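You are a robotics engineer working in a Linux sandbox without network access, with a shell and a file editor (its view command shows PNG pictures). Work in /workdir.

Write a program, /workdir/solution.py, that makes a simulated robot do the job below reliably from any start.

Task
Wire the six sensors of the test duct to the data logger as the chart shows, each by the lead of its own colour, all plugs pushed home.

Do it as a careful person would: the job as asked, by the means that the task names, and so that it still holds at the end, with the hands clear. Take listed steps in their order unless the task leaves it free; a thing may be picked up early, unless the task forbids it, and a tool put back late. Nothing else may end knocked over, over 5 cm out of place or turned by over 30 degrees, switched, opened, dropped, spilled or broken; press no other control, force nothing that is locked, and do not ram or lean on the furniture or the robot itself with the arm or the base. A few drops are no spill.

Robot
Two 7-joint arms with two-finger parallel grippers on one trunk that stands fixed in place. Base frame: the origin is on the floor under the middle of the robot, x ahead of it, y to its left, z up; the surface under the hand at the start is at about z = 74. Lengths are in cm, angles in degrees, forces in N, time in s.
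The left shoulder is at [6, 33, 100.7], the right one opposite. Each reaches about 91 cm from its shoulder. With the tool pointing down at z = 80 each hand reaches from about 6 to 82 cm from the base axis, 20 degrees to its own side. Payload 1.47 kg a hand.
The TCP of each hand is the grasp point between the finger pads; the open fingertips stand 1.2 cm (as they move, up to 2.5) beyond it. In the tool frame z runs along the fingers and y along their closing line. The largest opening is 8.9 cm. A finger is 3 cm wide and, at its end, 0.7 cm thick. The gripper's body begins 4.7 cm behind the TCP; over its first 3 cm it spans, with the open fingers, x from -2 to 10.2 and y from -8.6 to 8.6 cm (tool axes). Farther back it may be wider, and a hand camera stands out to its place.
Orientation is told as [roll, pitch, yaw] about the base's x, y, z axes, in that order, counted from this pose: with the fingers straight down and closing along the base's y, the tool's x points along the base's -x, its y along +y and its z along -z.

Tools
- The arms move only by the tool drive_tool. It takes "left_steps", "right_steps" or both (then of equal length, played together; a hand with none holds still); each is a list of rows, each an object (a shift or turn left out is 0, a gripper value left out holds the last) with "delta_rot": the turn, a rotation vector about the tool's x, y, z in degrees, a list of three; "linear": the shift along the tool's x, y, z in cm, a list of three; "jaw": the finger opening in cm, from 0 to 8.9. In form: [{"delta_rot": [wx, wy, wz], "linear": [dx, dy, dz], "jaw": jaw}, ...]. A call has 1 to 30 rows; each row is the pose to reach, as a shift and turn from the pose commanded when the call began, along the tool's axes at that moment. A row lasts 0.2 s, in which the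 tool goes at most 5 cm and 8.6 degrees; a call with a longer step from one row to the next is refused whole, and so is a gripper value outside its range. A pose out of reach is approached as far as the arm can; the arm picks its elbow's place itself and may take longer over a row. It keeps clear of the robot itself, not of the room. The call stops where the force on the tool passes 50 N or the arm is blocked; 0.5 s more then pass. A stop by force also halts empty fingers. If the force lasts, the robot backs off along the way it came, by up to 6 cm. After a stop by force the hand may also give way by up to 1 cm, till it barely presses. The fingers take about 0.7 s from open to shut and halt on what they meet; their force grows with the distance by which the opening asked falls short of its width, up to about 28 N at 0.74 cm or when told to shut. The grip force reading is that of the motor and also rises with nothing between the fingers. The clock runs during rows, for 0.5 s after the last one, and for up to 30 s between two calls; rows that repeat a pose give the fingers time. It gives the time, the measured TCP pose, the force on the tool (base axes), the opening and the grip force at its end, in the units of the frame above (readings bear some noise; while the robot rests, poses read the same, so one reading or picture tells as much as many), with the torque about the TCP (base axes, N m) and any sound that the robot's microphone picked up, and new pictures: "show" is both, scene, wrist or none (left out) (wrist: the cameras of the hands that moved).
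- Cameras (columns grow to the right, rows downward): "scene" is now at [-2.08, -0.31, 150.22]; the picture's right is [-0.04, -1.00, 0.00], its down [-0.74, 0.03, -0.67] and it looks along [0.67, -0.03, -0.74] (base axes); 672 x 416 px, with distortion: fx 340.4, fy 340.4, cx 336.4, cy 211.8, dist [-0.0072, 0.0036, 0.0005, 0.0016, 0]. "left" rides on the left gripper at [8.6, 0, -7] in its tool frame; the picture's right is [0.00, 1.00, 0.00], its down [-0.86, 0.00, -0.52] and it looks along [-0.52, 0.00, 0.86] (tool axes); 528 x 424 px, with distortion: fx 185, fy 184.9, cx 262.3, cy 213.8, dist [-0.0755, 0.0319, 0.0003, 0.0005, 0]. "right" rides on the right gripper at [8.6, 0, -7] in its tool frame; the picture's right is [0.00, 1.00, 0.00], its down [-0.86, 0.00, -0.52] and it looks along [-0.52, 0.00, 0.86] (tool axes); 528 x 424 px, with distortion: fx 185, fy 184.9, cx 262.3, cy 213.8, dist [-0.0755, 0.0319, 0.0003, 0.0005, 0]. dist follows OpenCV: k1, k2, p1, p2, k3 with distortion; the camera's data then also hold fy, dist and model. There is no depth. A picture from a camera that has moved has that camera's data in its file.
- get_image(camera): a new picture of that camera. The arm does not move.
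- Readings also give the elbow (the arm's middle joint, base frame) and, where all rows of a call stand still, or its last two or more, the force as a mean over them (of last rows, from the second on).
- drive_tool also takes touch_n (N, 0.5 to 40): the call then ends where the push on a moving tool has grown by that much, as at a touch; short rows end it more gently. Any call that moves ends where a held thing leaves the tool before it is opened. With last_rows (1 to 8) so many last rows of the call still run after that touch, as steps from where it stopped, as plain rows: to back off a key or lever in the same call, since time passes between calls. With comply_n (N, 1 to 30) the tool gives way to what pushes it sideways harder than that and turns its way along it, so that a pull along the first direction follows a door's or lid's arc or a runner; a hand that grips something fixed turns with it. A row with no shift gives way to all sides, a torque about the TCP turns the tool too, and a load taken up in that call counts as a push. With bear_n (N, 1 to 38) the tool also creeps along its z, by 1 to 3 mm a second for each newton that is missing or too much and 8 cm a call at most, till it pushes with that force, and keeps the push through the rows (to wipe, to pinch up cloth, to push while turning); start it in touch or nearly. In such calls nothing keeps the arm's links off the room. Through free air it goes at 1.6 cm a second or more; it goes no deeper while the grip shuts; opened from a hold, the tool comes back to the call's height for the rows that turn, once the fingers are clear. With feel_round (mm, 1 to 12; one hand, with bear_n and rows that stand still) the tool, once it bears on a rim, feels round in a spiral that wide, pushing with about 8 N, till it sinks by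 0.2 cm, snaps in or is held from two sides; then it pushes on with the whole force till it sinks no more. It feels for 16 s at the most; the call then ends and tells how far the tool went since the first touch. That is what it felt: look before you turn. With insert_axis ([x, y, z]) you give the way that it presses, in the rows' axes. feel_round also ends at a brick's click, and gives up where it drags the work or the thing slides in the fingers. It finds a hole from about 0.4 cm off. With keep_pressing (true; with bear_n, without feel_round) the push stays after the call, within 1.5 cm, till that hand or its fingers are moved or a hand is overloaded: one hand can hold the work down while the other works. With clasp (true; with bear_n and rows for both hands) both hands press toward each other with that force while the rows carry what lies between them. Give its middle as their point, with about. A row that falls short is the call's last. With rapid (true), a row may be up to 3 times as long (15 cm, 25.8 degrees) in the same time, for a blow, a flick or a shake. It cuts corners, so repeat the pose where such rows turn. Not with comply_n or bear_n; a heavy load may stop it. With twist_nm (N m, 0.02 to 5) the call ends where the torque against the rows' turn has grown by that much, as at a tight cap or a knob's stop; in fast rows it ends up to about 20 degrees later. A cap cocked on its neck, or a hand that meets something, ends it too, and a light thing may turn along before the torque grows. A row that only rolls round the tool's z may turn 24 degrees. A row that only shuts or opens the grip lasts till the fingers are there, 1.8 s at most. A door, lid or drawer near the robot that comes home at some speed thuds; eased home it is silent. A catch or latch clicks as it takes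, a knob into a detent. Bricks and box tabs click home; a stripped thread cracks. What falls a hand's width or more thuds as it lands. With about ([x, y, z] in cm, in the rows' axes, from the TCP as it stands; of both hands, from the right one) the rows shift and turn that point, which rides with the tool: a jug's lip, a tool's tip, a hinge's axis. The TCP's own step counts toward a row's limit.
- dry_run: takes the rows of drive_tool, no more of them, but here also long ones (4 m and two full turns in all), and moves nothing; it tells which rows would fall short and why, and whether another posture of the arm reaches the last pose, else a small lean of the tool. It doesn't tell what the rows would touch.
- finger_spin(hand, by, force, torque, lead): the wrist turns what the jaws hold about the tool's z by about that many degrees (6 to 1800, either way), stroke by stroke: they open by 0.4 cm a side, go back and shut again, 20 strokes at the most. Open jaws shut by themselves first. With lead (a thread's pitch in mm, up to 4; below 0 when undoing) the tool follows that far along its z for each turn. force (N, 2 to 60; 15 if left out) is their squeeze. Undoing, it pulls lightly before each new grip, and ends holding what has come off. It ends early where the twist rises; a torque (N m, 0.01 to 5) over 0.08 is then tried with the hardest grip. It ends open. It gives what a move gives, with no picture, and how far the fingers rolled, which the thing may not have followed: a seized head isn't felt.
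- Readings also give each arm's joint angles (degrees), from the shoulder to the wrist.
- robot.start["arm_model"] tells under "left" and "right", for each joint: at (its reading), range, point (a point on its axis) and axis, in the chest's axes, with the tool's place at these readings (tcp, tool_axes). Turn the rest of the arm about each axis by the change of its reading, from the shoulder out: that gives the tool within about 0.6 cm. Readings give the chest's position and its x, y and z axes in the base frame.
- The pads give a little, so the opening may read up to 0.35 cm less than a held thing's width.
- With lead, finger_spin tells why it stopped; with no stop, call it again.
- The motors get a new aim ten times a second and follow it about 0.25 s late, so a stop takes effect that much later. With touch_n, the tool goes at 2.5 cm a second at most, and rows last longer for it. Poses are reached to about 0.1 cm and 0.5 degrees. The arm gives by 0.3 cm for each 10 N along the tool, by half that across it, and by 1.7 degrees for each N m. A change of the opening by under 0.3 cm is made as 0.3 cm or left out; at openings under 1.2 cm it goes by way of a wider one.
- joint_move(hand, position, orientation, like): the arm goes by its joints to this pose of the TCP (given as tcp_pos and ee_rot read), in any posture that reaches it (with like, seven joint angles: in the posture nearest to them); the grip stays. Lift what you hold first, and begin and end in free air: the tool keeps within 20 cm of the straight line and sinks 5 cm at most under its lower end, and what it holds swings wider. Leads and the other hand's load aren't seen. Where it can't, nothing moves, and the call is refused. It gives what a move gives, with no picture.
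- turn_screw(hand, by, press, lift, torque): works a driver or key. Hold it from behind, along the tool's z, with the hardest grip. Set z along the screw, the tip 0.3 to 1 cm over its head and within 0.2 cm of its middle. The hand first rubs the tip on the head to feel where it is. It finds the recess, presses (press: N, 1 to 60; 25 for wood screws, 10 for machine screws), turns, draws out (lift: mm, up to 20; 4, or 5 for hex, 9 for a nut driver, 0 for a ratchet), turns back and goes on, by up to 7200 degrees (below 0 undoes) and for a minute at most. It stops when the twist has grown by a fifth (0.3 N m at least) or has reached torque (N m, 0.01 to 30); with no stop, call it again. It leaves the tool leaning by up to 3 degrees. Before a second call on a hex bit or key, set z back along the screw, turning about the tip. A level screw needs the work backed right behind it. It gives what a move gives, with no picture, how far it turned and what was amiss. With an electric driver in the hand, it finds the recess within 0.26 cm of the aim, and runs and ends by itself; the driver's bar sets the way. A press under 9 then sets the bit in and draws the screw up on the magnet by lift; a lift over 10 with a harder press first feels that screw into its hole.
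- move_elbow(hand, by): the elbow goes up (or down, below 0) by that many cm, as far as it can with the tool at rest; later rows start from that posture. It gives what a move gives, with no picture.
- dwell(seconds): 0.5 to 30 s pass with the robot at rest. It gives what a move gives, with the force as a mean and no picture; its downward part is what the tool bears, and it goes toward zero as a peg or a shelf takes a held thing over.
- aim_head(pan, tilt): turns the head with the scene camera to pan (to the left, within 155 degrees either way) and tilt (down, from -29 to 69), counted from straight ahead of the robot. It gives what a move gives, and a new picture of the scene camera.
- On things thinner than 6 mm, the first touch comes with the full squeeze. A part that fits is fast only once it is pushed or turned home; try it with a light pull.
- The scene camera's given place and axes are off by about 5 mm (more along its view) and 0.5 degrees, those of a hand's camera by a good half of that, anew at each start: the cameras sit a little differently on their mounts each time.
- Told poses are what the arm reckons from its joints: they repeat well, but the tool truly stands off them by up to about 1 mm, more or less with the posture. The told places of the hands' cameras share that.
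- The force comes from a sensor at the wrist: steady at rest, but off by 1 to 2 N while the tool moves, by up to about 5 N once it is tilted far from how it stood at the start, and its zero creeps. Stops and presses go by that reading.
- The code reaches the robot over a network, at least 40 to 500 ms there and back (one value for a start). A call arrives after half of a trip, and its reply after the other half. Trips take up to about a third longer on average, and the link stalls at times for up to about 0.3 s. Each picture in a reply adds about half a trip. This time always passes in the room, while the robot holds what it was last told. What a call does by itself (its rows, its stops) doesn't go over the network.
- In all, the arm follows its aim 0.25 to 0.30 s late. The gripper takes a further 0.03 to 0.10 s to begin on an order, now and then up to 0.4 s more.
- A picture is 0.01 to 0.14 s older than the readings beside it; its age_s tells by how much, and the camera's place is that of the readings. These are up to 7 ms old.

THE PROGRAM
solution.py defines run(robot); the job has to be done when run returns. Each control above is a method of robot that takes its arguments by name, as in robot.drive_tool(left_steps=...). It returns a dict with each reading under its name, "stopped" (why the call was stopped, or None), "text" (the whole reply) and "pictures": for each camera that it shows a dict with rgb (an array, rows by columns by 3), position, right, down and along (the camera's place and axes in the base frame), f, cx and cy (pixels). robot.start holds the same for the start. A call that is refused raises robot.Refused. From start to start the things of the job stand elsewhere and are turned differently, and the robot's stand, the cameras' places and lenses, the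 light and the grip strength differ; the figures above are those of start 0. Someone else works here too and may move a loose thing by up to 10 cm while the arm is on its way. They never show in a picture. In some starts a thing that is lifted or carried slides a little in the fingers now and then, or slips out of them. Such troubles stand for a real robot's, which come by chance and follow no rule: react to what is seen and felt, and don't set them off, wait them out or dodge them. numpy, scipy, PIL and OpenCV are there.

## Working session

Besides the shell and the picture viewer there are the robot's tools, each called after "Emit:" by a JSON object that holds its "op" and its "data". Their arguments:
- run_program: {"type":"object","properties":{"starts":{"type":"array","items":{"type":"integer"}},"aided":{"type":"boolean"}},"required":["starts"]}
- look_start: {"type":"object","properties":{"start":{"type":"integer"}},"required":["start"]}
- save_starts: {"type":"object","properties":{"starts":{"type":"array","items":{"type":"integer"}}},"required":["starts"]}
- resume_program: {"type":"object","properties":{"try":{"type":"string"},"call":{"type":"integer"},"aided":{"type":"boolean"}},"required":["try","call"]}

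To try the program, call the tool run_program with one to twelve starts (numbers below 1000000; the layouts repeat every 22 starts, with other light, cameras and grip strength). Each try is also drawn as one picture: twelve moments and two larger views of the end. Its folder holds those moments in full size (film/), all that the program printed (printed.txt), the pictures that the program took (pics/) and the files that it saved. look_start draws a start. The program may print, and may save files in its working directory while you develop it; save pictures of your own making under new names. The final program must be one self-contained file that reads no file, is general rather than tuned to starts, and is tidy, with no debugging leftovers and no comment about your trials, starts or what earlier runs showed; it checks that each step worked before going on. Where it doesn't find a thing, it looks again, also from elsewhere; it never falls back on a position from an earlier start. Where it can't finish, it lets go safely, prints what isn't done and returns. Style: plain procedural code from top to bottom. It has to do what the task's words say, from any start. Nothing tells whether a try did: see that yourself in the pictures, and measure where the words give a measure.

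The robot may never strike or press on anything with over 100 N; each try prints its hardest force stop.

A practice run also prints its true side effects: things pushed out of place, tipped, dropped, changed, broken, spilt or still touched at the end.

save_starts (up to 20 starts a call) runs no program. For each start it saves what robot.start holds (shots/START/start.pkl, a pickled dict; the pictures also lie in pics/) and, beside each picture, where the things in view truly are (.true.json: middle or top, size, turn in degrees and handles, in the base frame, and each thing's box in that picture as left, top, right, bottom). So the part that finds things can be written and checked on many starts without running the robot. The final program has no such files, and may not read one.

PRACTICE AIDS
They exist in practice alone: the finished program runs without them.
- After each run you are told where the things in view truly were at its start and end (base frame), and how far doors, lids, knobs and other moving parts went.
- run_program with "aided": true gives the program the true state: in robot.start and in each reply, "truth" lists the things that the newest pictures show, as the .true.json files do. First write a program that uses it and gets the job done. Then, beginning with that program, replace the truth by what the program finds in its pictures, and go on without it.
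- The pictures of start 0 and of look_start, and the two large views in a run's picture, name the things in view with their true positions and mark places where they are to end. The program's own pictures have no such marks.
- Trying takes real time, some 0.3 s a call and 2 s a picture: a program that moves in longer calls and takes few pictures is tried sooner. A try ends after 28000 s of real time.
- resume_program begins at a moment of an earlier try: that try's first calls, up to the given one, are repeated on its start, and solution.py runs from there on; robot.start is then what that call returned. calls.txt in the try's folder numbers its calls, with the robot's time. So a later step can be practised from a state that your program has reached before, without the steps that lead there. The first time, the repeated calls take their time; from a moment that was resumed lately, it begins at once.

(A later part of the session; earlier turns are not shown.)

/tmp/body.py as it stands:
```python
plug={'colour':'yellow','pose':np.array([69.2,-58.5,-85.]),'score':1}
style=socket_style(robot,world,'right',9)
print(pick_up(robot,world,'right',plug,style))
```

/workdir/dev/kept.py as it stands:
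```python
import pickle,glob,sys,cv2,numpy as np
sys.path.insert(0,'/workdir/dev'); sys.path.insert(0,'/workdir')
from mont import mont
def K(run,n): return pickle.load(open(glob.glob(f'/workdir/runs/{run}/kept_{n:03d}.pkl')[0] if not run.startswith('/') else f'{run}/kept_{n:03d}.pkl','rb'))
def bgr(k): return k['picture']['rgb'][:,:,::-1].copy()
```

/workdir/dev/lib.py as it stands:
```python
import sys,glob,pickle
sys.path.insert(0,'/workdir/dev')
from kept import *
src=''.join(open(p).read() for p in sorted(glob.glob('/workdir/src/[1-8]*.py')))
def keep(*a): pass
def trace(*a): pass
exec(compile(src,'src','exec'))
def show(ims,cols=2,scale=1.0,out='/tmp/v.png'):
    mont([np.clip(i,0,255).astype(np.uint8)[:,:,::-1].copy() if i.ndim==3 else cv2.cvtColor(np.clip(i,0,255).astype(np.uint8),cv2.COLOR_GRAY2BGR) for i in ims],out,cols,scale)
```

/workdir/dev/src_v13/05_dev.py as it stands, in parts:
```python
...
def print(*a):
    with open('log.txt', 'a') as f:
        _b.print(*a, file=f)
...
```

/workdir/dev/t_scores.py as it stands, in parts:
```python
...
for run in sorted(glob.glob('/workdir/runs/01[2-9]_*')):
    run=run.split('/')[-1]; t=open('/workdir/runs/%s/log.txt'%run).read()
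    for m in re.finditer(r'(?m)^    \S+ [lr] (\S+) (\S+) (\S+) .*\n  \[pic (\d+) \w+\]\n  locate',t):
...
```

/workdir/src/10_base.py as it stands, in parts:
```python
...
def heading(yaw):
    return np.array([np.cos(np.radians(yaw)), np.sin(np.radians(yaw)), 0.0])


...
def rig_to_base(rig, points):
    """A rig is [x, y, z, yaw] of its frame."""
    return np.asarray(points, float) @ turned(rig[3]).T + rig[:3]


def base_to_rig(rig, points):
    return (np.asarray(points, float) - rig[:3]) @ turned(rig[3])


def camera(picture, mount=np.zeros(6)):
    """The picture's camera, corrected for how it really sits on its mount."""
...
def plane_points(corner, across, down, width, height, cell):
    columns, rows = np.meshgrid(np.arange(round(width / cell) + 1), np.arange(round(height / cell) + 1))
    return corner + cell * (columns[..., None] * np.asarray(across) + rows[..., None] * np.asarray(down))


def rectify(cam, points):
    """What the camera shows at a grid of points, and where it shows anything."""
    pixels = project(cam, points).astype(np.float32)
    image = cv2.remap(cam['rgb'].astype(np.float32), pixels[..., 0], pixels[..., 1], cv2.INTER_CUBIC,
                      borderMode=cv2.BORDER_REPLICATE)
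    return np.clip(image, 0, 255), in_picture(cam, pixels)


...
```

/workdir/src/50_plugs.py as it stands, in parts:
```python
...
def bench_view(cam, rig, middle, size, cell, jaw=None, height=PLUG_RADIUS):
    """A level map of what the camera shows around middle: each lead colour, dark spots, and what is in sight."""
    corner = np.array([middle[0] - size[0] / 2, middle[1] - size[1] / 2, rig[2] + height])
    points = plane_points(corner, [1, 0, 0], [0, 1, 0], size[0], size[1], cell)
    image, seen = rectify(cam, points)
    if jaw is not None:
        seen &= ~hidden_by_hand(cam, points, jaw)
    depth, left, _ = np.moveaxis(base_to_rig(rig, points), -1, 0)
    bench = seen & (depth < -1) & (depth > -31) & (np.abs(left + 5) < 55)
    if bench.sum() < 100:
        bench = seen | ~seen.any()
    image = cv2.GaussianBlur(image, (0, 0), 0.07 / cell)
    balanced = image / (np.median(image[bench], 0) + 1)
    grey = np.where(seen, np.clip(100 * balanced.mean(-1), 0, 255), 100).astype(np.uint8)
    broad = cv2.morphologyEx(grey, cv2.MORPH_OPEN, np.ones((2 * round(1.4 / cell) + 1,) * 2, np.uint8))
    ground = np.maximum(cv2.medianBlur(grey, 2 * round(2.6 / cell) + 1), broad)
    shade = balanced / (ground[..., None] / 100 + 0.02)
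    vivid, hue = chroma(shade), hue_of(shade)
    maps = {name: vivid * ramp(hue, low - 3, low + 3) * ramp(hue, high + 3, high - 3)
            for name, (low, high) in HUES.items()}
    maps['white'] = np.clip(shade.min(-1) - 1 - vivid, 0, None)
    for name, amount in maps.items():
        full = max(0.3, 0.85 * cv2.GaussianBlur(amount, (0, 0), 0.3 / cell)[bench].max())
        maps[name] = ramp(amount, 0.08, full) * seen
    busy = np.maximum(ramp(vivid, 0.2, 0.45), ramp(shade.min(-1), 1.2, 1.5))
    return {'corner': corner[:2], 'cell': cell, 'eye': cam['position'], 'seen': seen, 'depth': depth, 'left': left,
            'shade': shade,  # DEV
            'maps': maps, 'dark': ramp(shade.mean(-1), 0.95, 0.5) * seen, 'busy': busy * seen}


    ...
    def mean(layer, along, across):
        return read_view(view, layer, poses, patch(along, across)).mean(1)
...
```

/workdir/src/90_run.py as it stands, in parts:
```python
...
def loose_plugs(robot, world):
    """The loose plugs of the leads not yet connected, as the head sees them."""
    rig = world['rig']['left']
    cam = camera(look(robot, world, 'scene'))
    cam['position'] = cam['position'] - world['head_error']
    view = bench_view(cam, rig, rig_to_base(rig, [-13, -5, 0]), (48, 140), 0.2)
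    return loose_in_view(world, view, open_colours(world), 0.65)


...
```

```bash
cd /workdir && python3 - <<'E'
import sys; sys.path.insert(0,'/workdir/dev')
from lib import *
import re
run='015_start41'
t=open('runs/%s/log.txt'%run).read()
sc=[int(n) for n in re.findall(r'\[pic (\d+) scene\]',t)]
print(sc)
ims=[]
for n in [sc[i] for i in (2,6,8,9,10,13)]:
    k=K(run,n); w=k['world']; rig=w['rig']['left']
    cam=camera(k['picture']); cam['position']=cam['position']-w['head_error']
    pts=plane_points(rig_to_base(rig,[6,60,0.7]),-heading(rig[3]+90),-heading(rig[3]),125,50,0.2)
    im=rectify(cam,pts)[0].astype(np.uint8).copy(); cv2.putText(im,str(n),(2,12),0,0.5,(255,0,255),1); ims.append(im)
show(ims,2)
E
```

```text
[0, 10, 14, 18, 22, 30, 34, 38, 42, 50, 54, 58, 62, 65, 68, 88, 108]
```

View /tmp/v.png

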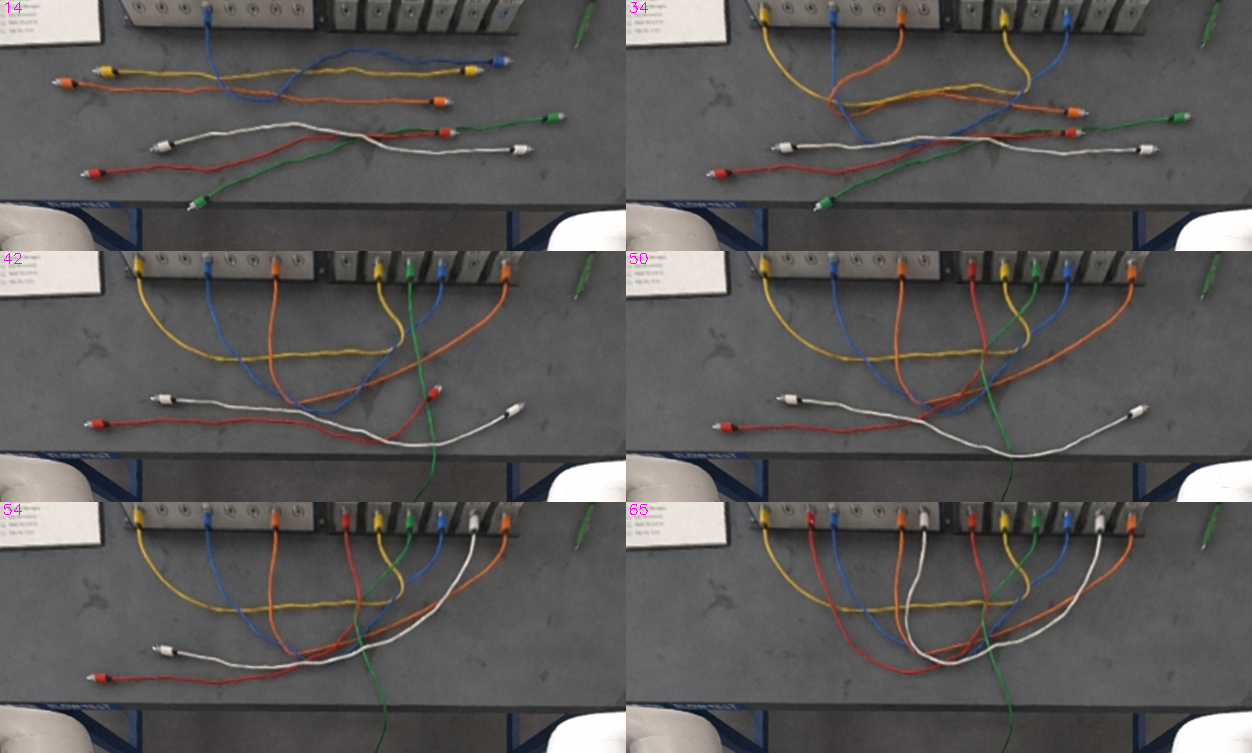

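```bash
cd /workdir && awk '/^NEXT 98 /{f=1} /^NEXT/&&!/^NEXT 98 /{f=0} f' runs/015_start38/log.txt | grep -v "^    " | cut -c1-150 | head -60; cat dev/v.py; python3 - <<'E'
import sys; sys.path.insert(0,'/workdir/dev')
from lib import *
run='015_start38'; ims=[]
for n,c in [(16,(-6,-15)),(18,(-6,-15)),(20,(-6,-15)),(22,(-6,-15)),(26,(-6,-15)),(59,(-8,-30)),(60,(-8,-30)),(61,(-8,-30)),(63,(-8,-30)),(65,(-8,-30)),(68,(-8,-30)),(71,(-8,-30))]:
    k=K(run,n); w=k['world']; h=k['name']
    if h=='scene': print(n,'scene'); continue
    rig=w['rig'][h]; cam=camera(k['picture'],w['mount'][h])
    pts=plane_points(rig_to_base(rig,[c[0]+10,c[1]+20,0.7]),-heading(rig[3]+90),-heading(rig[3]),40,24,0.1)
    im=rectify(cam,pts)[0].astype(np.uint8).copy(); cv2.putText(im,str(n),(2,12),0,0.5,(255,0,255),1); ims.append(im)
show(ims,3)
E
```

```text
NEXT 98 yellow 9 [ 60.1 -38.5 -85. ] 1.42 11
  [pic 16 right]
  locate yellow [([60.27, -38.17, -88.5], 1.83)]
  [pic 17 right]
  locate yellow [([60.33, -38.23, -87.0], 1.81)]
  grasp None beside 0.298
  nudge [3.   0.44] 0 0.7
  [pic 18 right]
  locate yellow [([60.29, -38.13, -88.5], 1.78)]
  [pic 19 right]
  locate yellow [([60.33, -38.23, -87.0], 1.86)]
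  grasp None beside 0.294
  nudge [3.01 0.43] 0 0.68
  [pic 20 right]
  locate yellow [([60.29, -38.09, -88.5], 1.8)]
  [pic 21 right]
  locate yellow [([60.29, -38.23, -88.5], 1.83)]
  grasp [ 59.73 -37.89  76.98 -88.5   14.    -5.  ] beside 0.275
  touched 0.27 crowded True
  width 1.12 [ 0.2 -0.2  3.8]
  nudge [3.01 0.42] 0 0.64
  [pic 22 right]
  locate yellow [([60.05, -38.13, -90.0], 1.84)]
  [pic 23 right]
  locate yellow [([60.11, -38.25, -90.0], 1.82)]
  grasp [ 59.56 -37.9   76.98 -90.    14.    -5.  ] beside 0.309
  touched 0.35 crowded True
  width 1.15 [-0.2  0.   0.3]
  nudge [3.01 0.5 ] 0 0.73
  [pic 24 right]
  locate yellow [([59.95, -38.17, -91.5], 1.84)]
  [pic 25 right]
  locate yellow [([60.01, -38.31, -91.5], 1.83)]
  grasp [ 59.47 -37.94  76.98 -91.5   14.    -5.  ] beside 0.296
  touched 0.34 crowded True
  width 1.15 [0.9 0.  2. ]
  nudge [3.02 0.47] 2.8 0.74
  [pic 26 right]
  locate yellow [([59.91, -38.13, -91.5], 1.82)]
  [pic 27 right]
  locate yellow [([59.97, -38.29, -91.5], 1.85)]
  grasp [ 59.43 -37.92  76.98 -91.5   14.    -5.  ] beside 0.287
  touched 0.36 crowded True
  width 1.12 [-1.1 -0.2  3.1]
  nudge [3.   0.53] 2.8 0.73
  [pic 28 scene]
# usage: v.py RUN x y size n1 n2 ...  rectified views of kept pictures around a place (robot's view: ahead is up)
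import sys; sys.path.insert(0,'/workdir/dev')
from lib import *
run=sys.argv[1]; x,y,size=map(float,sys.argv[2:5]); ims=[]
for n in sys.argv[5:]:
    k=K(run,int(n)); w=k['world']; cam=camera(k['picture'],w['mount'].get(k['name'],np.zeros(6)))
    im,seen=rectify(cam,plane_points(np.array([x+size/2,y+size/2,74.74]),[0,-1,0],[-1,0,0],size,size,size/400))
    im=(im*seen[...,None]).astype(np.uint8).copy(); cv2.putText(im,n,(5,20),0,0.6,(255,0,255),2); ims.append(im)
show(ims,3)
```

View /tmp/v.png

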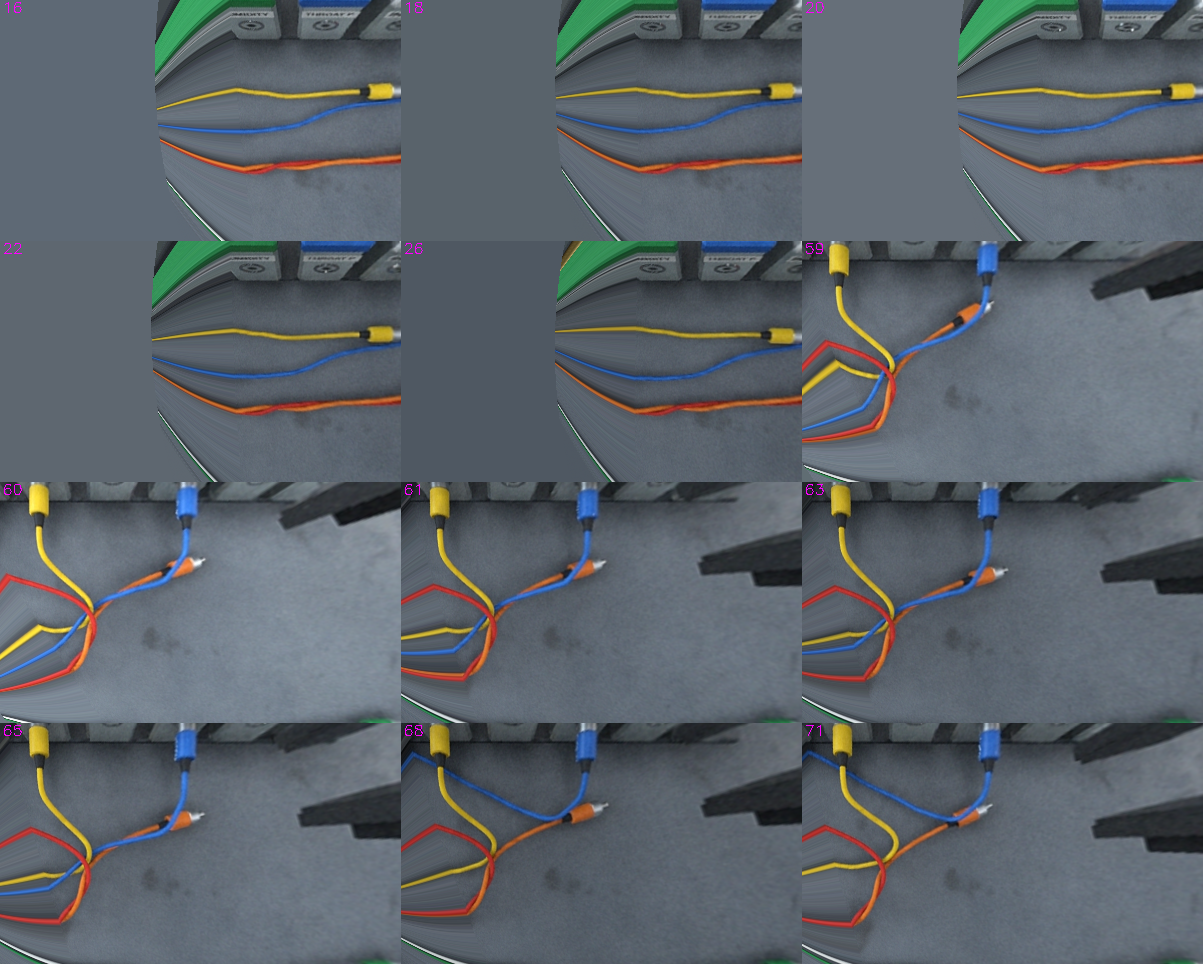

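```bash
cd /workdir && awk '/^NEXT 552 /{f=1} /^NEXT/&&!/^NEXT 552 /{f=0} f' runs/015_start38/log.txt | cut -c1-135 | head -34; python3 - <<'E'
import sys; sys.path.insert(0,'/workdir/dev')
from lib import *
k=K('015_start38',59); print(k['world']['rig'])
E
grep -n -B3 -A3 "force on the tool passe" runs/015_start38/log.txt | cut -c1-220
```

```text
NEXT 552 orange 13 [ 60.  -32.6 -62. ] 1.25 5
    556.4 r 59.95 -32.61 91.01 -62 0 -5 err -0.04 -0.02 -0.16 0.2 F [0.2, 0.1, 0.3] w 2.13 j [-62, 53, 86, 104, -59, 79, -80]  stops so
  [pic 59 right]
  locate orange [([60.21, -31.95, -57.5], 1.49)]
  tow 0.16 [ 57.8 -28.   76.5 -62.5   0.    0. ] [-5.06034867 -3.22379765  0.        ]
    558.7 r 57.80 -27.98 80.51 -62 0 0 err -0.04 0.06 0.02 0.2 F [0.0, -0.1, 0.5] w 2.13 j [-58, 60, 78, 111, -65, 69, -72]  stops so f
    559.9 r 57.80 -27.98 78.41 -62 0 0 err 0.06 -0.02 0.03 0.3 F [-0.2, -0.1, 0.5] w 2.13 j [-56, 62, 75, 111, -67, 68, -71]  stops so 
    561.1 r 57.80 -27.98 78.41 -62 0 0 err 0.03 -0.03 0.04 0.6 F [-0.1, -0.1, 0.7] w 2.13 j [-57, 62, 75, 112, -67, 67, -71]  stops so 
    564.0 r 57.80 -27.98 76.21 -62 0 0 err -0.04 -0.03 0.31 0.2 F [-0.4, -0.4, 1.3] w 2.06 j [-56, 63, 73, 111, -68, 66, -71] stopped i
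    565.8 r 57.76 -28.01 76.52 -62 -0 0 err -0.01 0.03 -0.01 0.0 F [-1.0, 0.4, 0.5] w 0.32 j [-56, 63, 73, 111, -68, 66, -71]  stops so
  pinched 0.01 0.32
    568.8 r 52.74 -31.20 77.11 -62 0 0 err 3.28 1.82 0.78 0.2 F [2.6, 0.0, -0.3] w 0.32 j [-61, 60, 75, 116, -67, 65, -72] stopped in r
    570.4 r 56.02 -29.38 77.89 -62 -0 0 err -0.01 0.00 -0.02 0.1 F [-0.1, 0.0, 0.3] w 2.17 j [-60, 60, 75, 116, -67, 65, -72]  stops so
    572.7 r 56.07 -29.38 91.00 -62 -0 0 err -0.11 -0.16 0.00 0.3 F [0.1, -0.1, 0.5] w 2.13 j [-67, 52, 90, 111, -54, 77, -77]  stops so
    575.1 r 60.21 -31.95 91.01 -58 0 -5 err -0.03 0.11 0.02 0.4 F [-0.1, -0.1, 0.3] w 2.13 j [-61, 52, 85, 104, -58, 78, -84]  stops so
  [pic 60 right]
  locate orange [([58.93, -33.21, -73.5], 1.33)]
  tow 0.16 [ 57.4 -28.8  76.5 -63.5   0.    0. ] [-5.75291841 -1.70409207  0.        ]
    577.2 r 57.42 -28.82 80.51 -64 0 0 err -0.03 -0.03 -0.03 0.2 F [0.1, -0.1, 0.6] w 2.13 j [-59, 59, 77, 113, -64, 68, -72]  stops so
    578.4 r 57.42 -28.82 78.41 -64 0 0 err 0.04 0.01 0.08 0.2 F [0.2, -0.1, 0.5] w 2.17 j [-58, 60, 74, 112, -66, 66, -71]  stops so fa
    579.6 r 57.42 -28.82 78.41 -64 0 0 err 0.04 -0.02 -0.06 0.2 F [-0.1, -0.1, 0.7] w 2.13 j [-58, 60, 74, 112, -66, 66, -71]  stops so
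    582.7 r 57.42 -28.82 76.21 -64 0 0 err 0.02 -0.02 0.32 0.3 F [-0.3, 0.1, 1.2] w 2.17 j [-57, 61, 72, 113, -68, 64, -70] stopped in 
    584.3 r 57.44 -28.84 76.53 -63 0 -0 err -0.03 0.01 -0.02 0.1 F [-0.5, 0.3, 0.6] w 0.32 j [-57, 61, 72, 113, -68, 64, -70]  stops so
  pinched 0.02 0.32
    587.0 r 51.67 -30.53 77.11 -64 0 0 err 4.29 0.83 0.72 0.4 F [4.0, -0.3, -0.7] w 0.32 j [-61, 58, 74, 116, -66, 64, -72] stopped in 
    589.5 r 55.96 -29.70 77.83 -64 0 0 err 0.07 -0.01 0.00 0.1 F [-0.1, -0.1, 0.3] w 2.13 j [-61, 59, 74, 116, -66, 64, -72]  stops so 
    591.1 r 56.00 -29.78 91.00 -64 0 0 err -0.15 -0.03 0.00 0.1 F [0.1, -0.4, 0.4] w 2.13 j [-67, 51, 90, 112, -52, 76, -77]  stops so 
    592.7 r 58.93 -33.21 91.01 -74 0 -5 err 0.03 0.10 0.05 0.1 F [-0.2, 0.1, 0.4] w 2.13 j [-63, 48, 84, 106, -54, 76, -71]  stops so f
  [pic 61 right]
  locate orange [([58.71, -33.19, -73.5], 1.3)]
  tow 0.15 [ 56.8 -27.9  76.5 -63.5   0.    0. ] [-5.75291841 -1.70409207  0.        ]
    595.6 r 56.76 -27.91 80.51 -64 0 0 err 0.05 -0.12 -0.12 0.5 F [0.0, 0.1, 0.3] w 2.13 j [-59, 56, 76, 114, -63, 66, -71]  stops so f
    597.0 r 56.76 -27.91 78.41 -64 0 0 err -0.01 0.03 0.06 0.3 F [-0.1, 0.1, 0.4] w 2.13 j [-57, 58, 74, 114, -64, 64, -70]  stops so f
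    599.0 r 56.76 -27.91 78.41 -64 0 0 err -0.01 -0.00 0.03 0.2 F [-0.1, 0.0, 0.6] w 2.13 j [-57, 58, 73, 114, -64, 64, -70]  stops so 
{'left': array([65.37401839, -5.14809016, 73.97626528, -0.26426364]), 'right': array([ 6.53391240e+01, -5.08821851e+00,  7.40122759e+01,  9.14744756e-03])}
140-    170.5 r 59.63 -37.92 76.69 -90 14 -5 err -0.08 0.05 0.64 0.6 F [-0.1, -0.7, 2.0] w 2.06 j [-68, 54, 68, 120, -81, 49, -42] stopped in row 8 (right hand): the force on the tool changed by as much as was asked; the
141-  touched 0.35 crowded True
142-    171.8 r 59.45 -37.86 77.41 -90 14 -5 err -0.06 -0.02 -0.05 0.4 F [0.1, -0.1, 1.3] w 2.06 j [-68, 54, 68, 120, -80, 50, -43] 
143:    173.1 r 59.45 -37.86 77.41 -90 14 -5 err 0.01 -0.06 0.04 0.4 F [-0.2, 0.0, 0.3] w 1.15 j [-68, 54, 69, 120, -80, 50, -43] stopped in row 1 (right hand): the force on the tool passed its limit at 50 N (the reading
144-  width 1.15 [-0.2  0.   0.3]
145-    174.7 r 59.46 -37.92 77.45 -90 14 -5 err 0.01 0.02 0.01 0.1 F [-0.2, -0.1, 0.4] w 2.13 j [-68, 54, 69, 120, -80, 50, -43]  stops so far: 1, the hardest at 50 N
146-    176.5 r 56.17 -36.64 91.00 -90 14 -5 err -0.14 -0.06 -0.07 0.1 F [0.1, -0.4, 0.3] w 2.13 j [-85, 44, 93, 125, -62, 60, -51]  stops so far: 1, the hardest at 50 N
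```

```bash
cd /workdir && python3 - <<'E'
import sys; sys.path.insert(0,'/workdir/dev')
from lib import *
import re
ims=[]
for run in sorted(glob.glob('runs/015_*')):
    run=run.split('/')[-1]
    t=open('runs/%s/log.txt'%run).read()
    sc=[int(n) for n in re.findall(r'\[pic (\d+) scene\]',t)]
    last=[n for n in sc if all(e['done'] for e in K(run,n)['world']['ends'])==False][-1]
    k=K(run,last); w=k['world']; rig=w['rig']['left']
    cam=camera(k['picture']); cam['position']=cam['position']-w['head_error']
    pts=plane_points(rig_to_base(rig,[4,80,0]),-heading(rig[3]+90),-heading(rig[3]),165,48,0.27)
    im=rectify(cam,pts)[0].astype(np.uint8).copy(); cv2.putText(im,run,(2,12),0,0.5,(255,0,255),1)
    y=round(37/0.27)
    for x in range(0,611,37): cv2.line(im,(x,y),(x+6,y),(0,255,255),1)
    ims.append(im)
show(ims,2)
E
```

```text
(no output)
```

View /tmp/v.png

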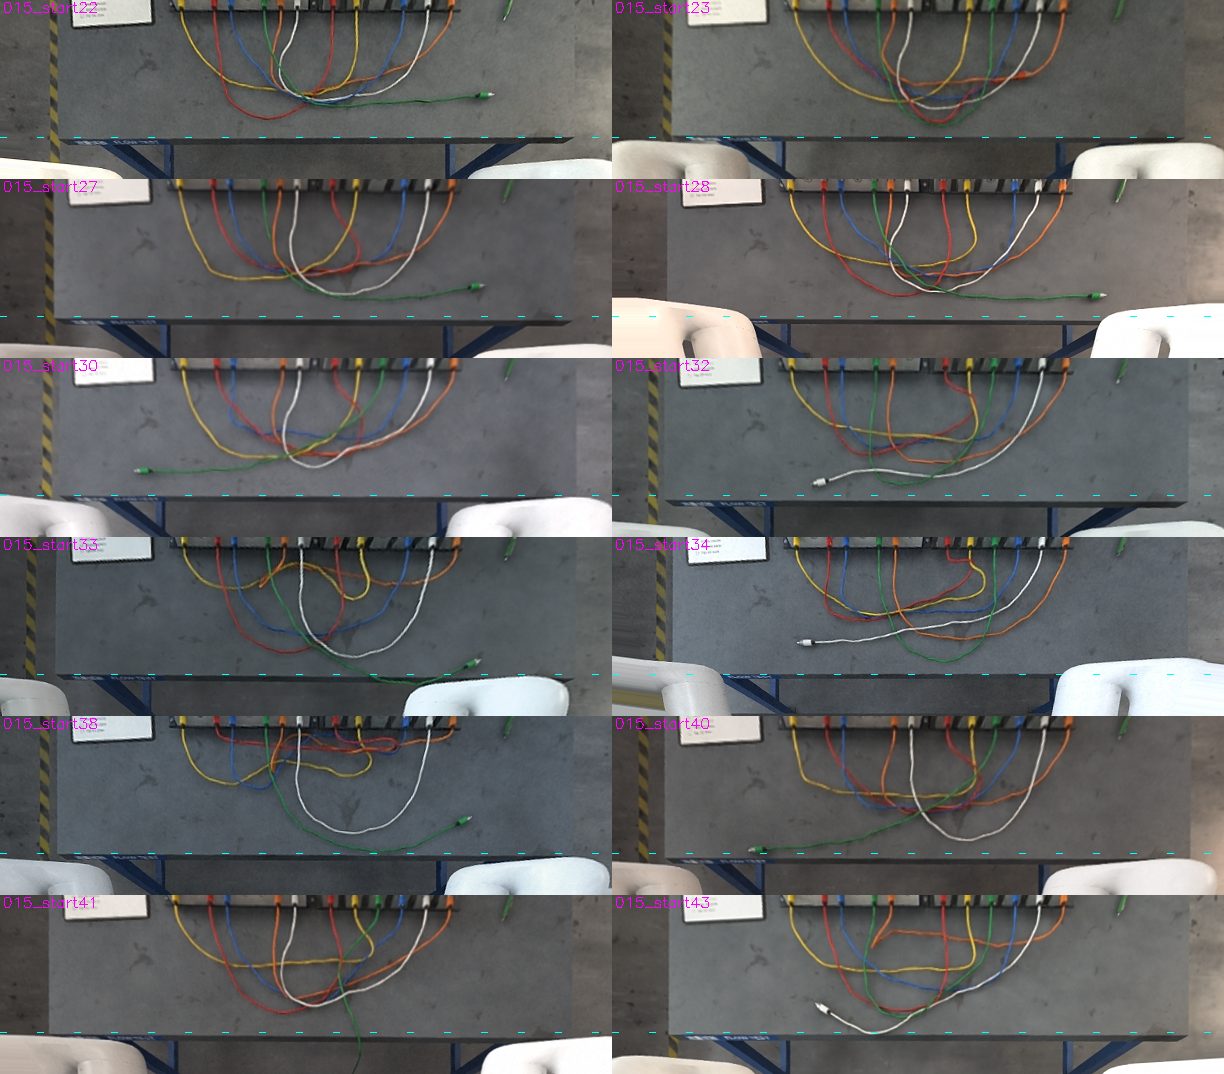

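```bash
cd /workdir && python3 - <<'E'
import sys; sys.path.insert(0,'/workdir/dev')
from lib import *
import re
for run in sorted(glob.glob('runs/015_*'))+sorted(glob.glob('runs/013_*')):
    run=run.split('/')[-1]
    t=open('runs/%s/log.txt'%run).read(); out=[]
    for m in re.finditer(r'(?m)^    \S+ [lr] (\S+) (\S+) (\S+) .*\n  \[pic (\d+) \w+\]\n  locate',t):
        if float(m.group(3))<88: continue
        k=K(run,int(m.group(4))); w=k['world']; h=k['name']; rig=w['rig'][h]
        d,l,_=base_to_rig(rig,[float(m.group(1)),float(m.group(2)),74])
        if d>-22: continue
        cam=camera(k['picture'],w['mount'][h])
        pts=plane_points(rig_to_base(rig,[-30,l+8,0]),-heading(rig[3]+90),-heading(rig[3]),16,8,0.05)
        im,seen=rectify(cam,pts); g=cv2.GaussianBlur(np.median(im.mean(-1),1)[:,None],(0,0),2).ravel()
        out.append(round(-30-0.05*np.abs(np.diff(g)).argmax(),1))
    print(run,out, w['rig']['left'].round(1))
E
```

```text
015_start22 [np.float64(-33.3), np.float64(-33.4), np.float64(-33.5)] [70.5  0.  74.   0.2]
015_start23 [np.float64(-33.3), np.float64(-33.3), np.float64(-33.4), np.float64(-30.5), np.float64(-33.2), np.float64(-33.2), np.float64(-33.2)] [65.5 -0.1 74.  -0.1]
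015_start27 [np.float64(-33.2), np.float64(-33.2), np.float64(-33.3), np.float64(-33.2), np.float64(-33.3), np.float64(-33.3)] [70.4 -0.2 74.  -0. ]
015_start28 [np.float64(-33.2), np.float64(-33.2), np.float64(-33.2)] [60.5  4.8 74.  -0.1]
015_start30 [np.float64(-33.4), np.float64(-33.4), np.float64(-33.2), np.float64(-33.4)] [65.5 -5.1 74.   0.1]
015_start32 [np.float64(-33.2), np.float64(-33.2), np.float64(-33.2)] [70.4 -5.1 73.9  0. ]
015_start33 [np.float64(-33.2), np.float64(-30.6), np.float64(-33.2), np.float64(-33.2)] [ 65.5 -15.1  74.    0.1]
015_start34 [np.float64(-33.2), np.float64(-33.2)] [60.5 -5.1 74.  -0.1]
015_start38 [np.float64(-33.2), np.float64(-33.2), np.float64(-33.2), np.float64(-33.3), np.float64(-33.2)] [65.4 -5.1 74.  -0.3]
015_start40 [np.float64(-33.2), np.float64(-33.2), np.float64(-33.3), np.float64(-33.2), np.float64(-33.3), np.float64(-33.2)] [ 65.5 -10.1  73.9  -0. ]
015_start41 [np.float64(-32.2), np.float64(-33.6), np.float64(-33.2), np.float64(-33.3), np.float64(-33.4), np.float64(-33.2)] [65.5  4.9 74.  -0. ]
015_start43 [np.float64(-33.3), np.float64(-33.4), np.float64(-33.2), np.float64(-33.2), np.float64(-33.3), np.float64(-33.3)] [70.6  4.9 74.   0.1]
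013_start1 [np.float64(-33.4), np.float64(-33.4), np.float64(-33.4)] [65.4 -0.1 74.  -0.1]
013_start11 [np.float64(-30.7), np.float64(-30.6), np.float64(-33.2), np.float64(-33.4)] [ 65.5 -15.1  74.   -0.1]
013_start12 [] [60.4 -5.1 74.   0. ]
013_start13 [np.float64(-33.2), np.float64(-33.2)] [70.4 -5.2 74.   0.2]
013_start15 [np.float64(-33.2), np.float64(-33.2), np.float64(-33.4), np.float64(-33.2), np.float64(-33.2), np.float64(-33.2), np.float64(-33.2)] [ 70.4 -10.2  74.    0.1]
013_start16 [np.float64(-33.4), np.float64(-33.4), np.float64(-33.4)] [65.5 -5.1 74.   0.1]
013_start17 [np.float64(-33.2), np.float64(-33.3), np.float64(-33.2)] [ 60.6 -10.1  74.    0.2]
013_start4 [np.float64(-33.3), np.float64(-33.4), np.float64(-33.3), np.float64(-33.2)] [70.3  4.8 73.9 -0.1]
013_start6 [np.float64(-33.4), np.float64(-33.2), np.float64(-33.2)] [60.5  4.9 74.  -0.2]
013_start7 [np.float64(-33.4), np.float64(-33.2), np.float64(-33.4)] [ 70.5 -10.1  74.   -0.1]
013_start8 [np.float64(-33.4), np.float64(-33.2), np.float64(-33.4), np.float64(-33.4)] [65.4 -5.2 74.  -0.1]
013_start9 [np.float64(-33.3), np.float64(-33.1), np.float64(-33.2), np.float64(-33.2)] [ 65.5 -10.1  74.    0.1]
```

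```bash
cd /workdir && cat dev/mkworld.py dev/build.py; ls dev; grep -n "" runs/015_start41/calls.txt | awk 'NR<4 || (NR>200 && NR<235)' | cut -c1-140; cat src/30_rig.py | head -200
```

```text
# usage: mkworld.py RUN KEPT body.py  -> builds solution.py whose run() starts from that world
import sys; sys.path.insert(0,'/workdir/dev')
from kept import K
import numpy as np, subprocess
w=K(sys.argv[1],int(sys.argv[2]))['world']
def lit(v):
    if isinstance(v,np.ndarray): return 'np.array(%r)'%v.tolist()
    if isinstance(v,dict): return '{'+', '.join('%s: %s'%(lit(k),lit(x)) for k,x in v.items())+'}'
    if isinstance(v,list): return '['+', '.join(map(lit,v))+']'
    if isinstance(v,tuple): return '('+', '.join(map(lit,v))+',)'
    if isinstance(v,np.generic): return repr(v.item())
    return repr(v)
main=open('/workdir/src/90_run.py').read()
main+='\n\ndef run(robot):\n    world = %s\n    world["reply"] = robot.start\n    world["styles"] = {}\n    for hand in HANDS:\n        adopt_measured(world, hand)\n'%lit(w)
main+=''.join('    '+l for l in open(sys.argv[3]))
open('/tmp/main.py','w').write(main)
subprocess.run(['python3','/workdir/dev/build.py','/tmp/main.py'])
import sys, glob, re
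final='final' in sys.argv
main=[a for a in sys.argv[1:] if a.endswith('.py')]
parts=sorted(glob.glob('/workdir/src/[1-8]*.py'))+(main or ['/workdir/src/90_run.py'])
text=''.join(open(p).read() for p in parts)
if final: text=''.join(l for l in text.splitlines(True) if not l.rstrip().endswith('# DEV'))
else: text+='\n\n'+open('/workdir/src/05_dev.py').read()
open('/workdir/solution.py','w').write(text)
60_grasp_v1.py
60_grasp_v2.py
arm.py
base0.py
base1.py
build.py
cals006.pkl
cam.py
kept.py
lib.py
log.py
log.sh
log2.py
mkworld.py
mont.py
probe.py
src_v13
survey.py
t_edge.py
t_gap.py
t_gap2.py
t_gap3.py
t_insp.py
t_scene.py
t_scores.py
t_scores2.py
v.py
1:1 3.4 s drive_tool
2:2 9.5 s joint_move
3:3 12.9 s joint_move
201:201 309.6 s drive_tool
202:202 326.1 s drive_tool
203:203 327.0 s drive_tool
204:204 327.0 s get_image
205:205 329.4 s drive_tool
206:206 331.1 s drive_tool
207:207 332.4 s drive_tool
208:208 333.7 s drive_tool
209:209 334.7 s drive_tool
210:210 335.9 s drive_tool
211:211 337.1 s drive_tool
212:212 340.5 s drive_tool
213:213 340.5 s get_image
214:214 340.9 s dry_run
215:215 340.9 s dry_run
216:216 343.8 s drive_tool
217:217 345.3 s drive_tool
218:218 346.3 s drive_tool
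219:219 348.5 s drive_tool
220:220 349.4 s drive_tool
221:221 350.6 s drive_tool
222:222 354.8 s drive_tool
223:223 355.6 s drive_tool
224:224 355.7 s get_image
225:225 358.3 s drive_tool
226:226 359.7 s drive_tool
227:227 361.1 s drive_tool
228:228 362.3 s drive_tool
229:229 363.3 s drive_tool
230:230 364.9 s drive_tool
231:231 366.1 s drive_tool
232:232 368.7 s drive_tool
233:233 370.1 s joint_move
234:234 370.1 s get_image


# ---------------------------------------------------------------- finding the logger and the sensors

CAP_FRONT = 1.1         # the caps' coloured fronts make the rig seem this much nearer to the head


def find_rig_roughly(picture):
    """Fit the row of coloured sensor caps and the logger's blue lid to the head camera's picture."""
    cam = camera(picture)
    rgb = cv2.GaussianBlur(cam['rgb'].astype(np.float32), (0, 0), 0.7)
    vivid = chroma(rgb) / (rgb.max(-1) + 40)
    blue = np.clip((rgb[..., 2] - rgb[..., 0]) / (rgb.max(-1) + 40), 0, 0.3)
    bright = rgb.max(-1) / np.percentile(rgb.max(-1), 90)
    sensors = SOCKET_LEFT[CHANNELS:]
    caps = np.array([[[depth, left + side, SENSOR_TOP] for depth in (0.7, 2.7) for side in (-1.2, 0, 1.2)]
                     for left in sensors])
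    gaps = np.array([[0.7, left - 3, SENSOR_TOP] for left in np.r_[sensors[0] + 6, sensors]])
    lid = np.array([[depth, left, LOGGER_TOP] for depth in (1.5, 5) for left in np.linspace(-1.5, 31, 8)])
    beside = np.array([[3, 34.5, LOGGER_TOP], [-2, 5, LOGGER_TOP], [-2, 15, LOGGER_TOP], [-2, 25, LOGGER_TOP]])

    def score(places, yaw):
        def at(image, points):
            pixels = project(cam, places[:, None] + points.reshape(-1, 3) @ turned(yaw).T)
            return (sample(image, pixels) * in_picture(cam, pixels)).reshape((-1,) + points.shape[:-1])
        colours = np.sort(at(vivid, caps).mean(2), 1)[:, 1:].mean(1)
        return (colours - at(vivid, gaps).mean(1) + at(blue, lid).mean(1) - at(blue, beside).mean(1)
                + 0.3 * (at(bright, caps).mean(2).min(1) - at(bright, gaps).mean(1)))

    best, value = np.array([68.0, 0.0, BENCH_Z, 0.0]), 0.0
    for span, cell, yaws in ((30, 1.0, np.arange(-20, 21, 2.5)), (1.5, 0.2, np.arange(-3, 3.1, 0.5))):
        places = plane_points(best[:3] - [span * 0.7, span, 0], [1, 0, 0], [0, 1, 0],
                              1.4 * span, 2 * span, cell).reshape(-1, 3)
        yaws = yaws + best[3]
        scores = np.array([score(places, yaw) for yaw in yaws])
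        turn, place = np.unravel_index(scores.argmax(), scores.shape)
        best, value = np.r_[places[place], yaws[turn]], scores.max()
    print('rough', best.round(2), round(float(value), 2))  # DEV
    return best if value > 0.45 else None


def socket_points(rig):
    return rig_to_base(rig, [[0, left, SOCKET_HEIGHT] for left in SOCKET_LEFT])


def hidden_by_hand(cam, points, jaw):
    """Whether the hand's own fingers or body may stand between its camera and these points."""
    q = (points - cam['position']) @ cam['axes']
    x, y = q[..., 0] / np.maximum(q[..., 2], 1e-3), q[..., 1] / np.maximum(q[..., 2], 1e-3)
    outer = np.interp(y, [0.1, 0.42, 0.5, 0.8, 1.0], [0.12, 0.22, 0.33, 0.75, 1.1]) + 0.075 * jaw
    inner = np.interp(y, [0.1, 0.4, 0.9], [0.036, 0.042, 0.05]) * jaw - 0.05
    return (y > 0.72) | ((y > 0.07) & (np.abs(x) < outer) & (np.abs(x) > inner))


HOLE_CELL = 0.05


def hole_map(cam, rig):
    """How much each spot of the panels' plane looks like a small dark hole."""
    points = rig_to_base(rig, plane_points(np.array([0, 34, SOCKET_HEIGHT + 3]), [0, -1, 0], [0, 0, -1],
                                           78, 6, HOLE_CELL))
    image, seen = rectify(cam, points)
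    grey = cv2.GaussianBlur(image.mean(-1), (0, 0), 0.14 / HOLE_CELL)
    ring = [np.roll(grey, (round(11 * np.sin(a)), round(11 * np.cos(a))), (0, 1))
            for a in np.arange(12) * np.pi / 6]
    ring = np.sort(ring, 0)
    holes = np.clip((ring[1:5].mean(0) - grey) / (ring.mean(0) + 10), 0, 1)
    return points, grey, holes * cv2.erode(seen.astype(np.uint8), np.ones((25, 25), np.uint8))


def find_holes(cam, rig, jaw, reach):
    """Pixels of the sockets' holes, by socket number, looked for within reach (cm) of where rig has them."""
    points, grey, holes = hole_map(cam, rig)
    sockets = socket_points(rig)
    sight = sockets - cam['position']
    distance = np.linalg.norm(sight, axis=1)
    usable = (in_picture(cam, project(cam, sockets), 12) & ~hidden_by_hand(cam, sockets, jaw)
              & (sight @ heading(rig[3]) > 0.4 * distance) & (distance < 36))
    numbers = np.flatnonzero(usable)
    if len(numbers) < 2:
        return {}
    columns = (34 - SOCKET_LEFT[numbers]) / HOLE_CELL
    middle, offsets = columns.mean(), columns - columns.mean()
    wide = cv2.GaussianBlur(cv2.dilate(holes, np.ones((5, 5), np.uint8)), (0, 0), 1.5)
    span = np.arange(-reach, reach + 0.01, 0.1)
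    shifts = np.stack(np.meshgrid(span / HOLE_CELL, span[np.abs(span) < 1.6] / HOLE_CELL), -1).reshape(-1, 1, 2)
    best = (0.0, None)
    for scale in 1 + np.linspace(-0.05, 0.05, 13) * reach:
        for slope in np.linspace(-0.02, 0.02, 7) * reach:
            spots = shifts + np.stack([middle + scale * offsets, 3 / HOLE_CELL + slope * offsets], -1)
            scores = sample(wide, spots).mean(1)
            if scores.max() > best[0]:
                best = (scores.max(), spots[scores.argmax()])
    if best[0] < 0.12:
        return {}
    found = {}
    for number, (column, row) in zip(numbers, np.round(best[1]).astype(int)):
        if not (16 <= column < holes.shape[1] - 16 and 16 <= row < holes.shape[0] - 16):
            continue
        window = holes[row - 5:row + 6, column - 5:column + 6]
        if window.max() < max(0.12, 0.4 * best[0]):
            continue
        down, across = np.unravel_index(window.argmax(), window.shape)
        row, column = row + down - 5, column + across - 5
        patch = grey[row - 8:row + 9, column - 8:column + 9]
        weight = np.clip(patch.min() + 0.55 * (np.percentile(patch, 70) - patch.min()) - patch, 0, None)
        spot = np.tensordot(weight, points[row - 8:row + 9, column - 8:column + 9], 2) / weight.sum()
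        found[number] = project(cam, spot)
    return found


def find_finger_gap(pictures):
    """A point midway between the nearly shut fingers, and the column where the first picture shows it."""
    middle = np.array([-1.5, 0.0, 1.1])
    spots = plane_points(middle - [0, 1.2, 0.8], [0, 1, 0], [0, 0, 1], 2.4, 1.6, 0.03)
    offsets = []
    for picture in pictures:
        place, axes = picture['tool']
        profile = rectify(camera(picture), place + spots @ axes.T)[0].mean((0, 2))
        dark = np.percentile(profile, 25)
        weight = np.clip(profile - dark - 0.4 * (profile.max() - dark), 1e-6, None)
        offsets.append(weight @ spots[0, :, 1] / weight.sum())
    place, axes = pictures[0]['tool']
    seen = place + axes @ (middle + [0, np.median(offsets), 0])
    return place + axes @ middle, project(camera(pictures[0]), seen)[0]


def fit_rig(pictures, sightings, gap, rig, mount):
    """The rig's pose and the camera's seat on its mount that best explain the holes and the gap seen."""
    def misfit(x):
        errors = [(project(camera(picture, x[4:]), socket_points(x[:4])[list(holes)])
                   - np.array(list(holes.values()))).ravel() / 0.25
                  for picture, holes in zip(pictures, sightings) if holes]
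        errors = np.concatenate(errors)
        errors = np.sign(errors) * np.sqrt(2 * (np.sqrt(1 + errors ** 2) - 1))
        return np.r_[errors, x[4:] / [0.25, 0.25, 0.5, 0.3, 0.3, 0.3], (x[2] - BENCH_Z) / 0.05,
                     (project(camera(pictures[0], x[4:]), gap[0])[0] - gap[1]) / 0.15]
    fit = least_squares(misfit, np.r_[rig, mount])
    return fit.x[:4], fit.x[4:], float(np.sqrt(np.mean(fit.fun[:-8] ** 2)))


def calibrate(pictures, rig, jaw):
    """The rig as one arm reckons it and that arm's camera mount, or None if too few holes show."""
    mount, gap = np.zeros(6), find_finger_gap(pictures)
    sightings = []
    for picture in pictures:
        sightings.append(find_holes(camera(picture, mount), rig, jaw, 1.2 if any(sightings) else 2.4))
        if any(sightings):
            rig, mount, _ = fit_rig(pictures, sightings, gap, rig, mount)
    sightings = [find_holes(camera(picture, mount), rig, jaw, 0.4) for picture in pictures]
    if sum(len(holes) >= 2 for holes in sightings) < 3:
        return None
    rig, mount, misfit = fit_rig(pictures, sightings, gap, rig, mount)
    print('calibrated', rig.round(2), mount.round(2), [len(s) for s in sightings], round(misfit, 2))  # DEV
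    return (rig, mount) if misfit < 1.9 else None


def survey_rig(robot, world):
    """Find the rig from the head, then fix it for each arm with that hand's camera."""
    park(robot, world, HANDS)
    rough = find_rig_roughly(look(robot, world, 'scene'))
    for pan in (0, 20, -20):
        if rough is None:
            world['reply'] = robot.aim_head(pan=pan, tilt=48)
            rough = find_rig_roughly(look(robot, world, 'scene'))
    if rough is None:
        return False
    middle = {'left': SOCKET_LEFT[:CHANNELS].mean(), 'right': SOCKET_LEFT[CHANNELS:].mean() + 2}
    views = [(-12, 0, 17, 12, -25), (-9, 0, 14, 55, -10), (-6, -4, 11.5, 12, -10), (-7, 5, 11.5, 25, -12)]
    for aside in (0.0, 2.0, -3.0):
        hands = [hand for hand in HANDS if hand not in world['rig']]
        pictures = {hand: [] for hand in hands}
        for depth, out, height, yaw, pitch in views * bool(hands):
            move(robot, world, {hand: [rig_pose(rough, depth, middle[hand] + (out + aside) * SIDE[hand], height,
                                                yaw * SIDE[hand], pitch)] for hand in hands},
                 jaw=0.5, rest=2, show='wrist')
            for hand in hands:
                pictures[hand].append(look(robot, world, hand))
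        for hand in hands:
            found = calibrate(pictures[hand], rough, 0.5)
            if found:
                world['rig'][hand], world['mount'][hand] = found
    park(robot, world, ['left'])
    if len(world['rig']) < len(HANDS):
        return False
    world['head_error'] = (rough - world['rig']['left'])[:3] + CAP_FRONT * heading(rough[3])
    return True
```

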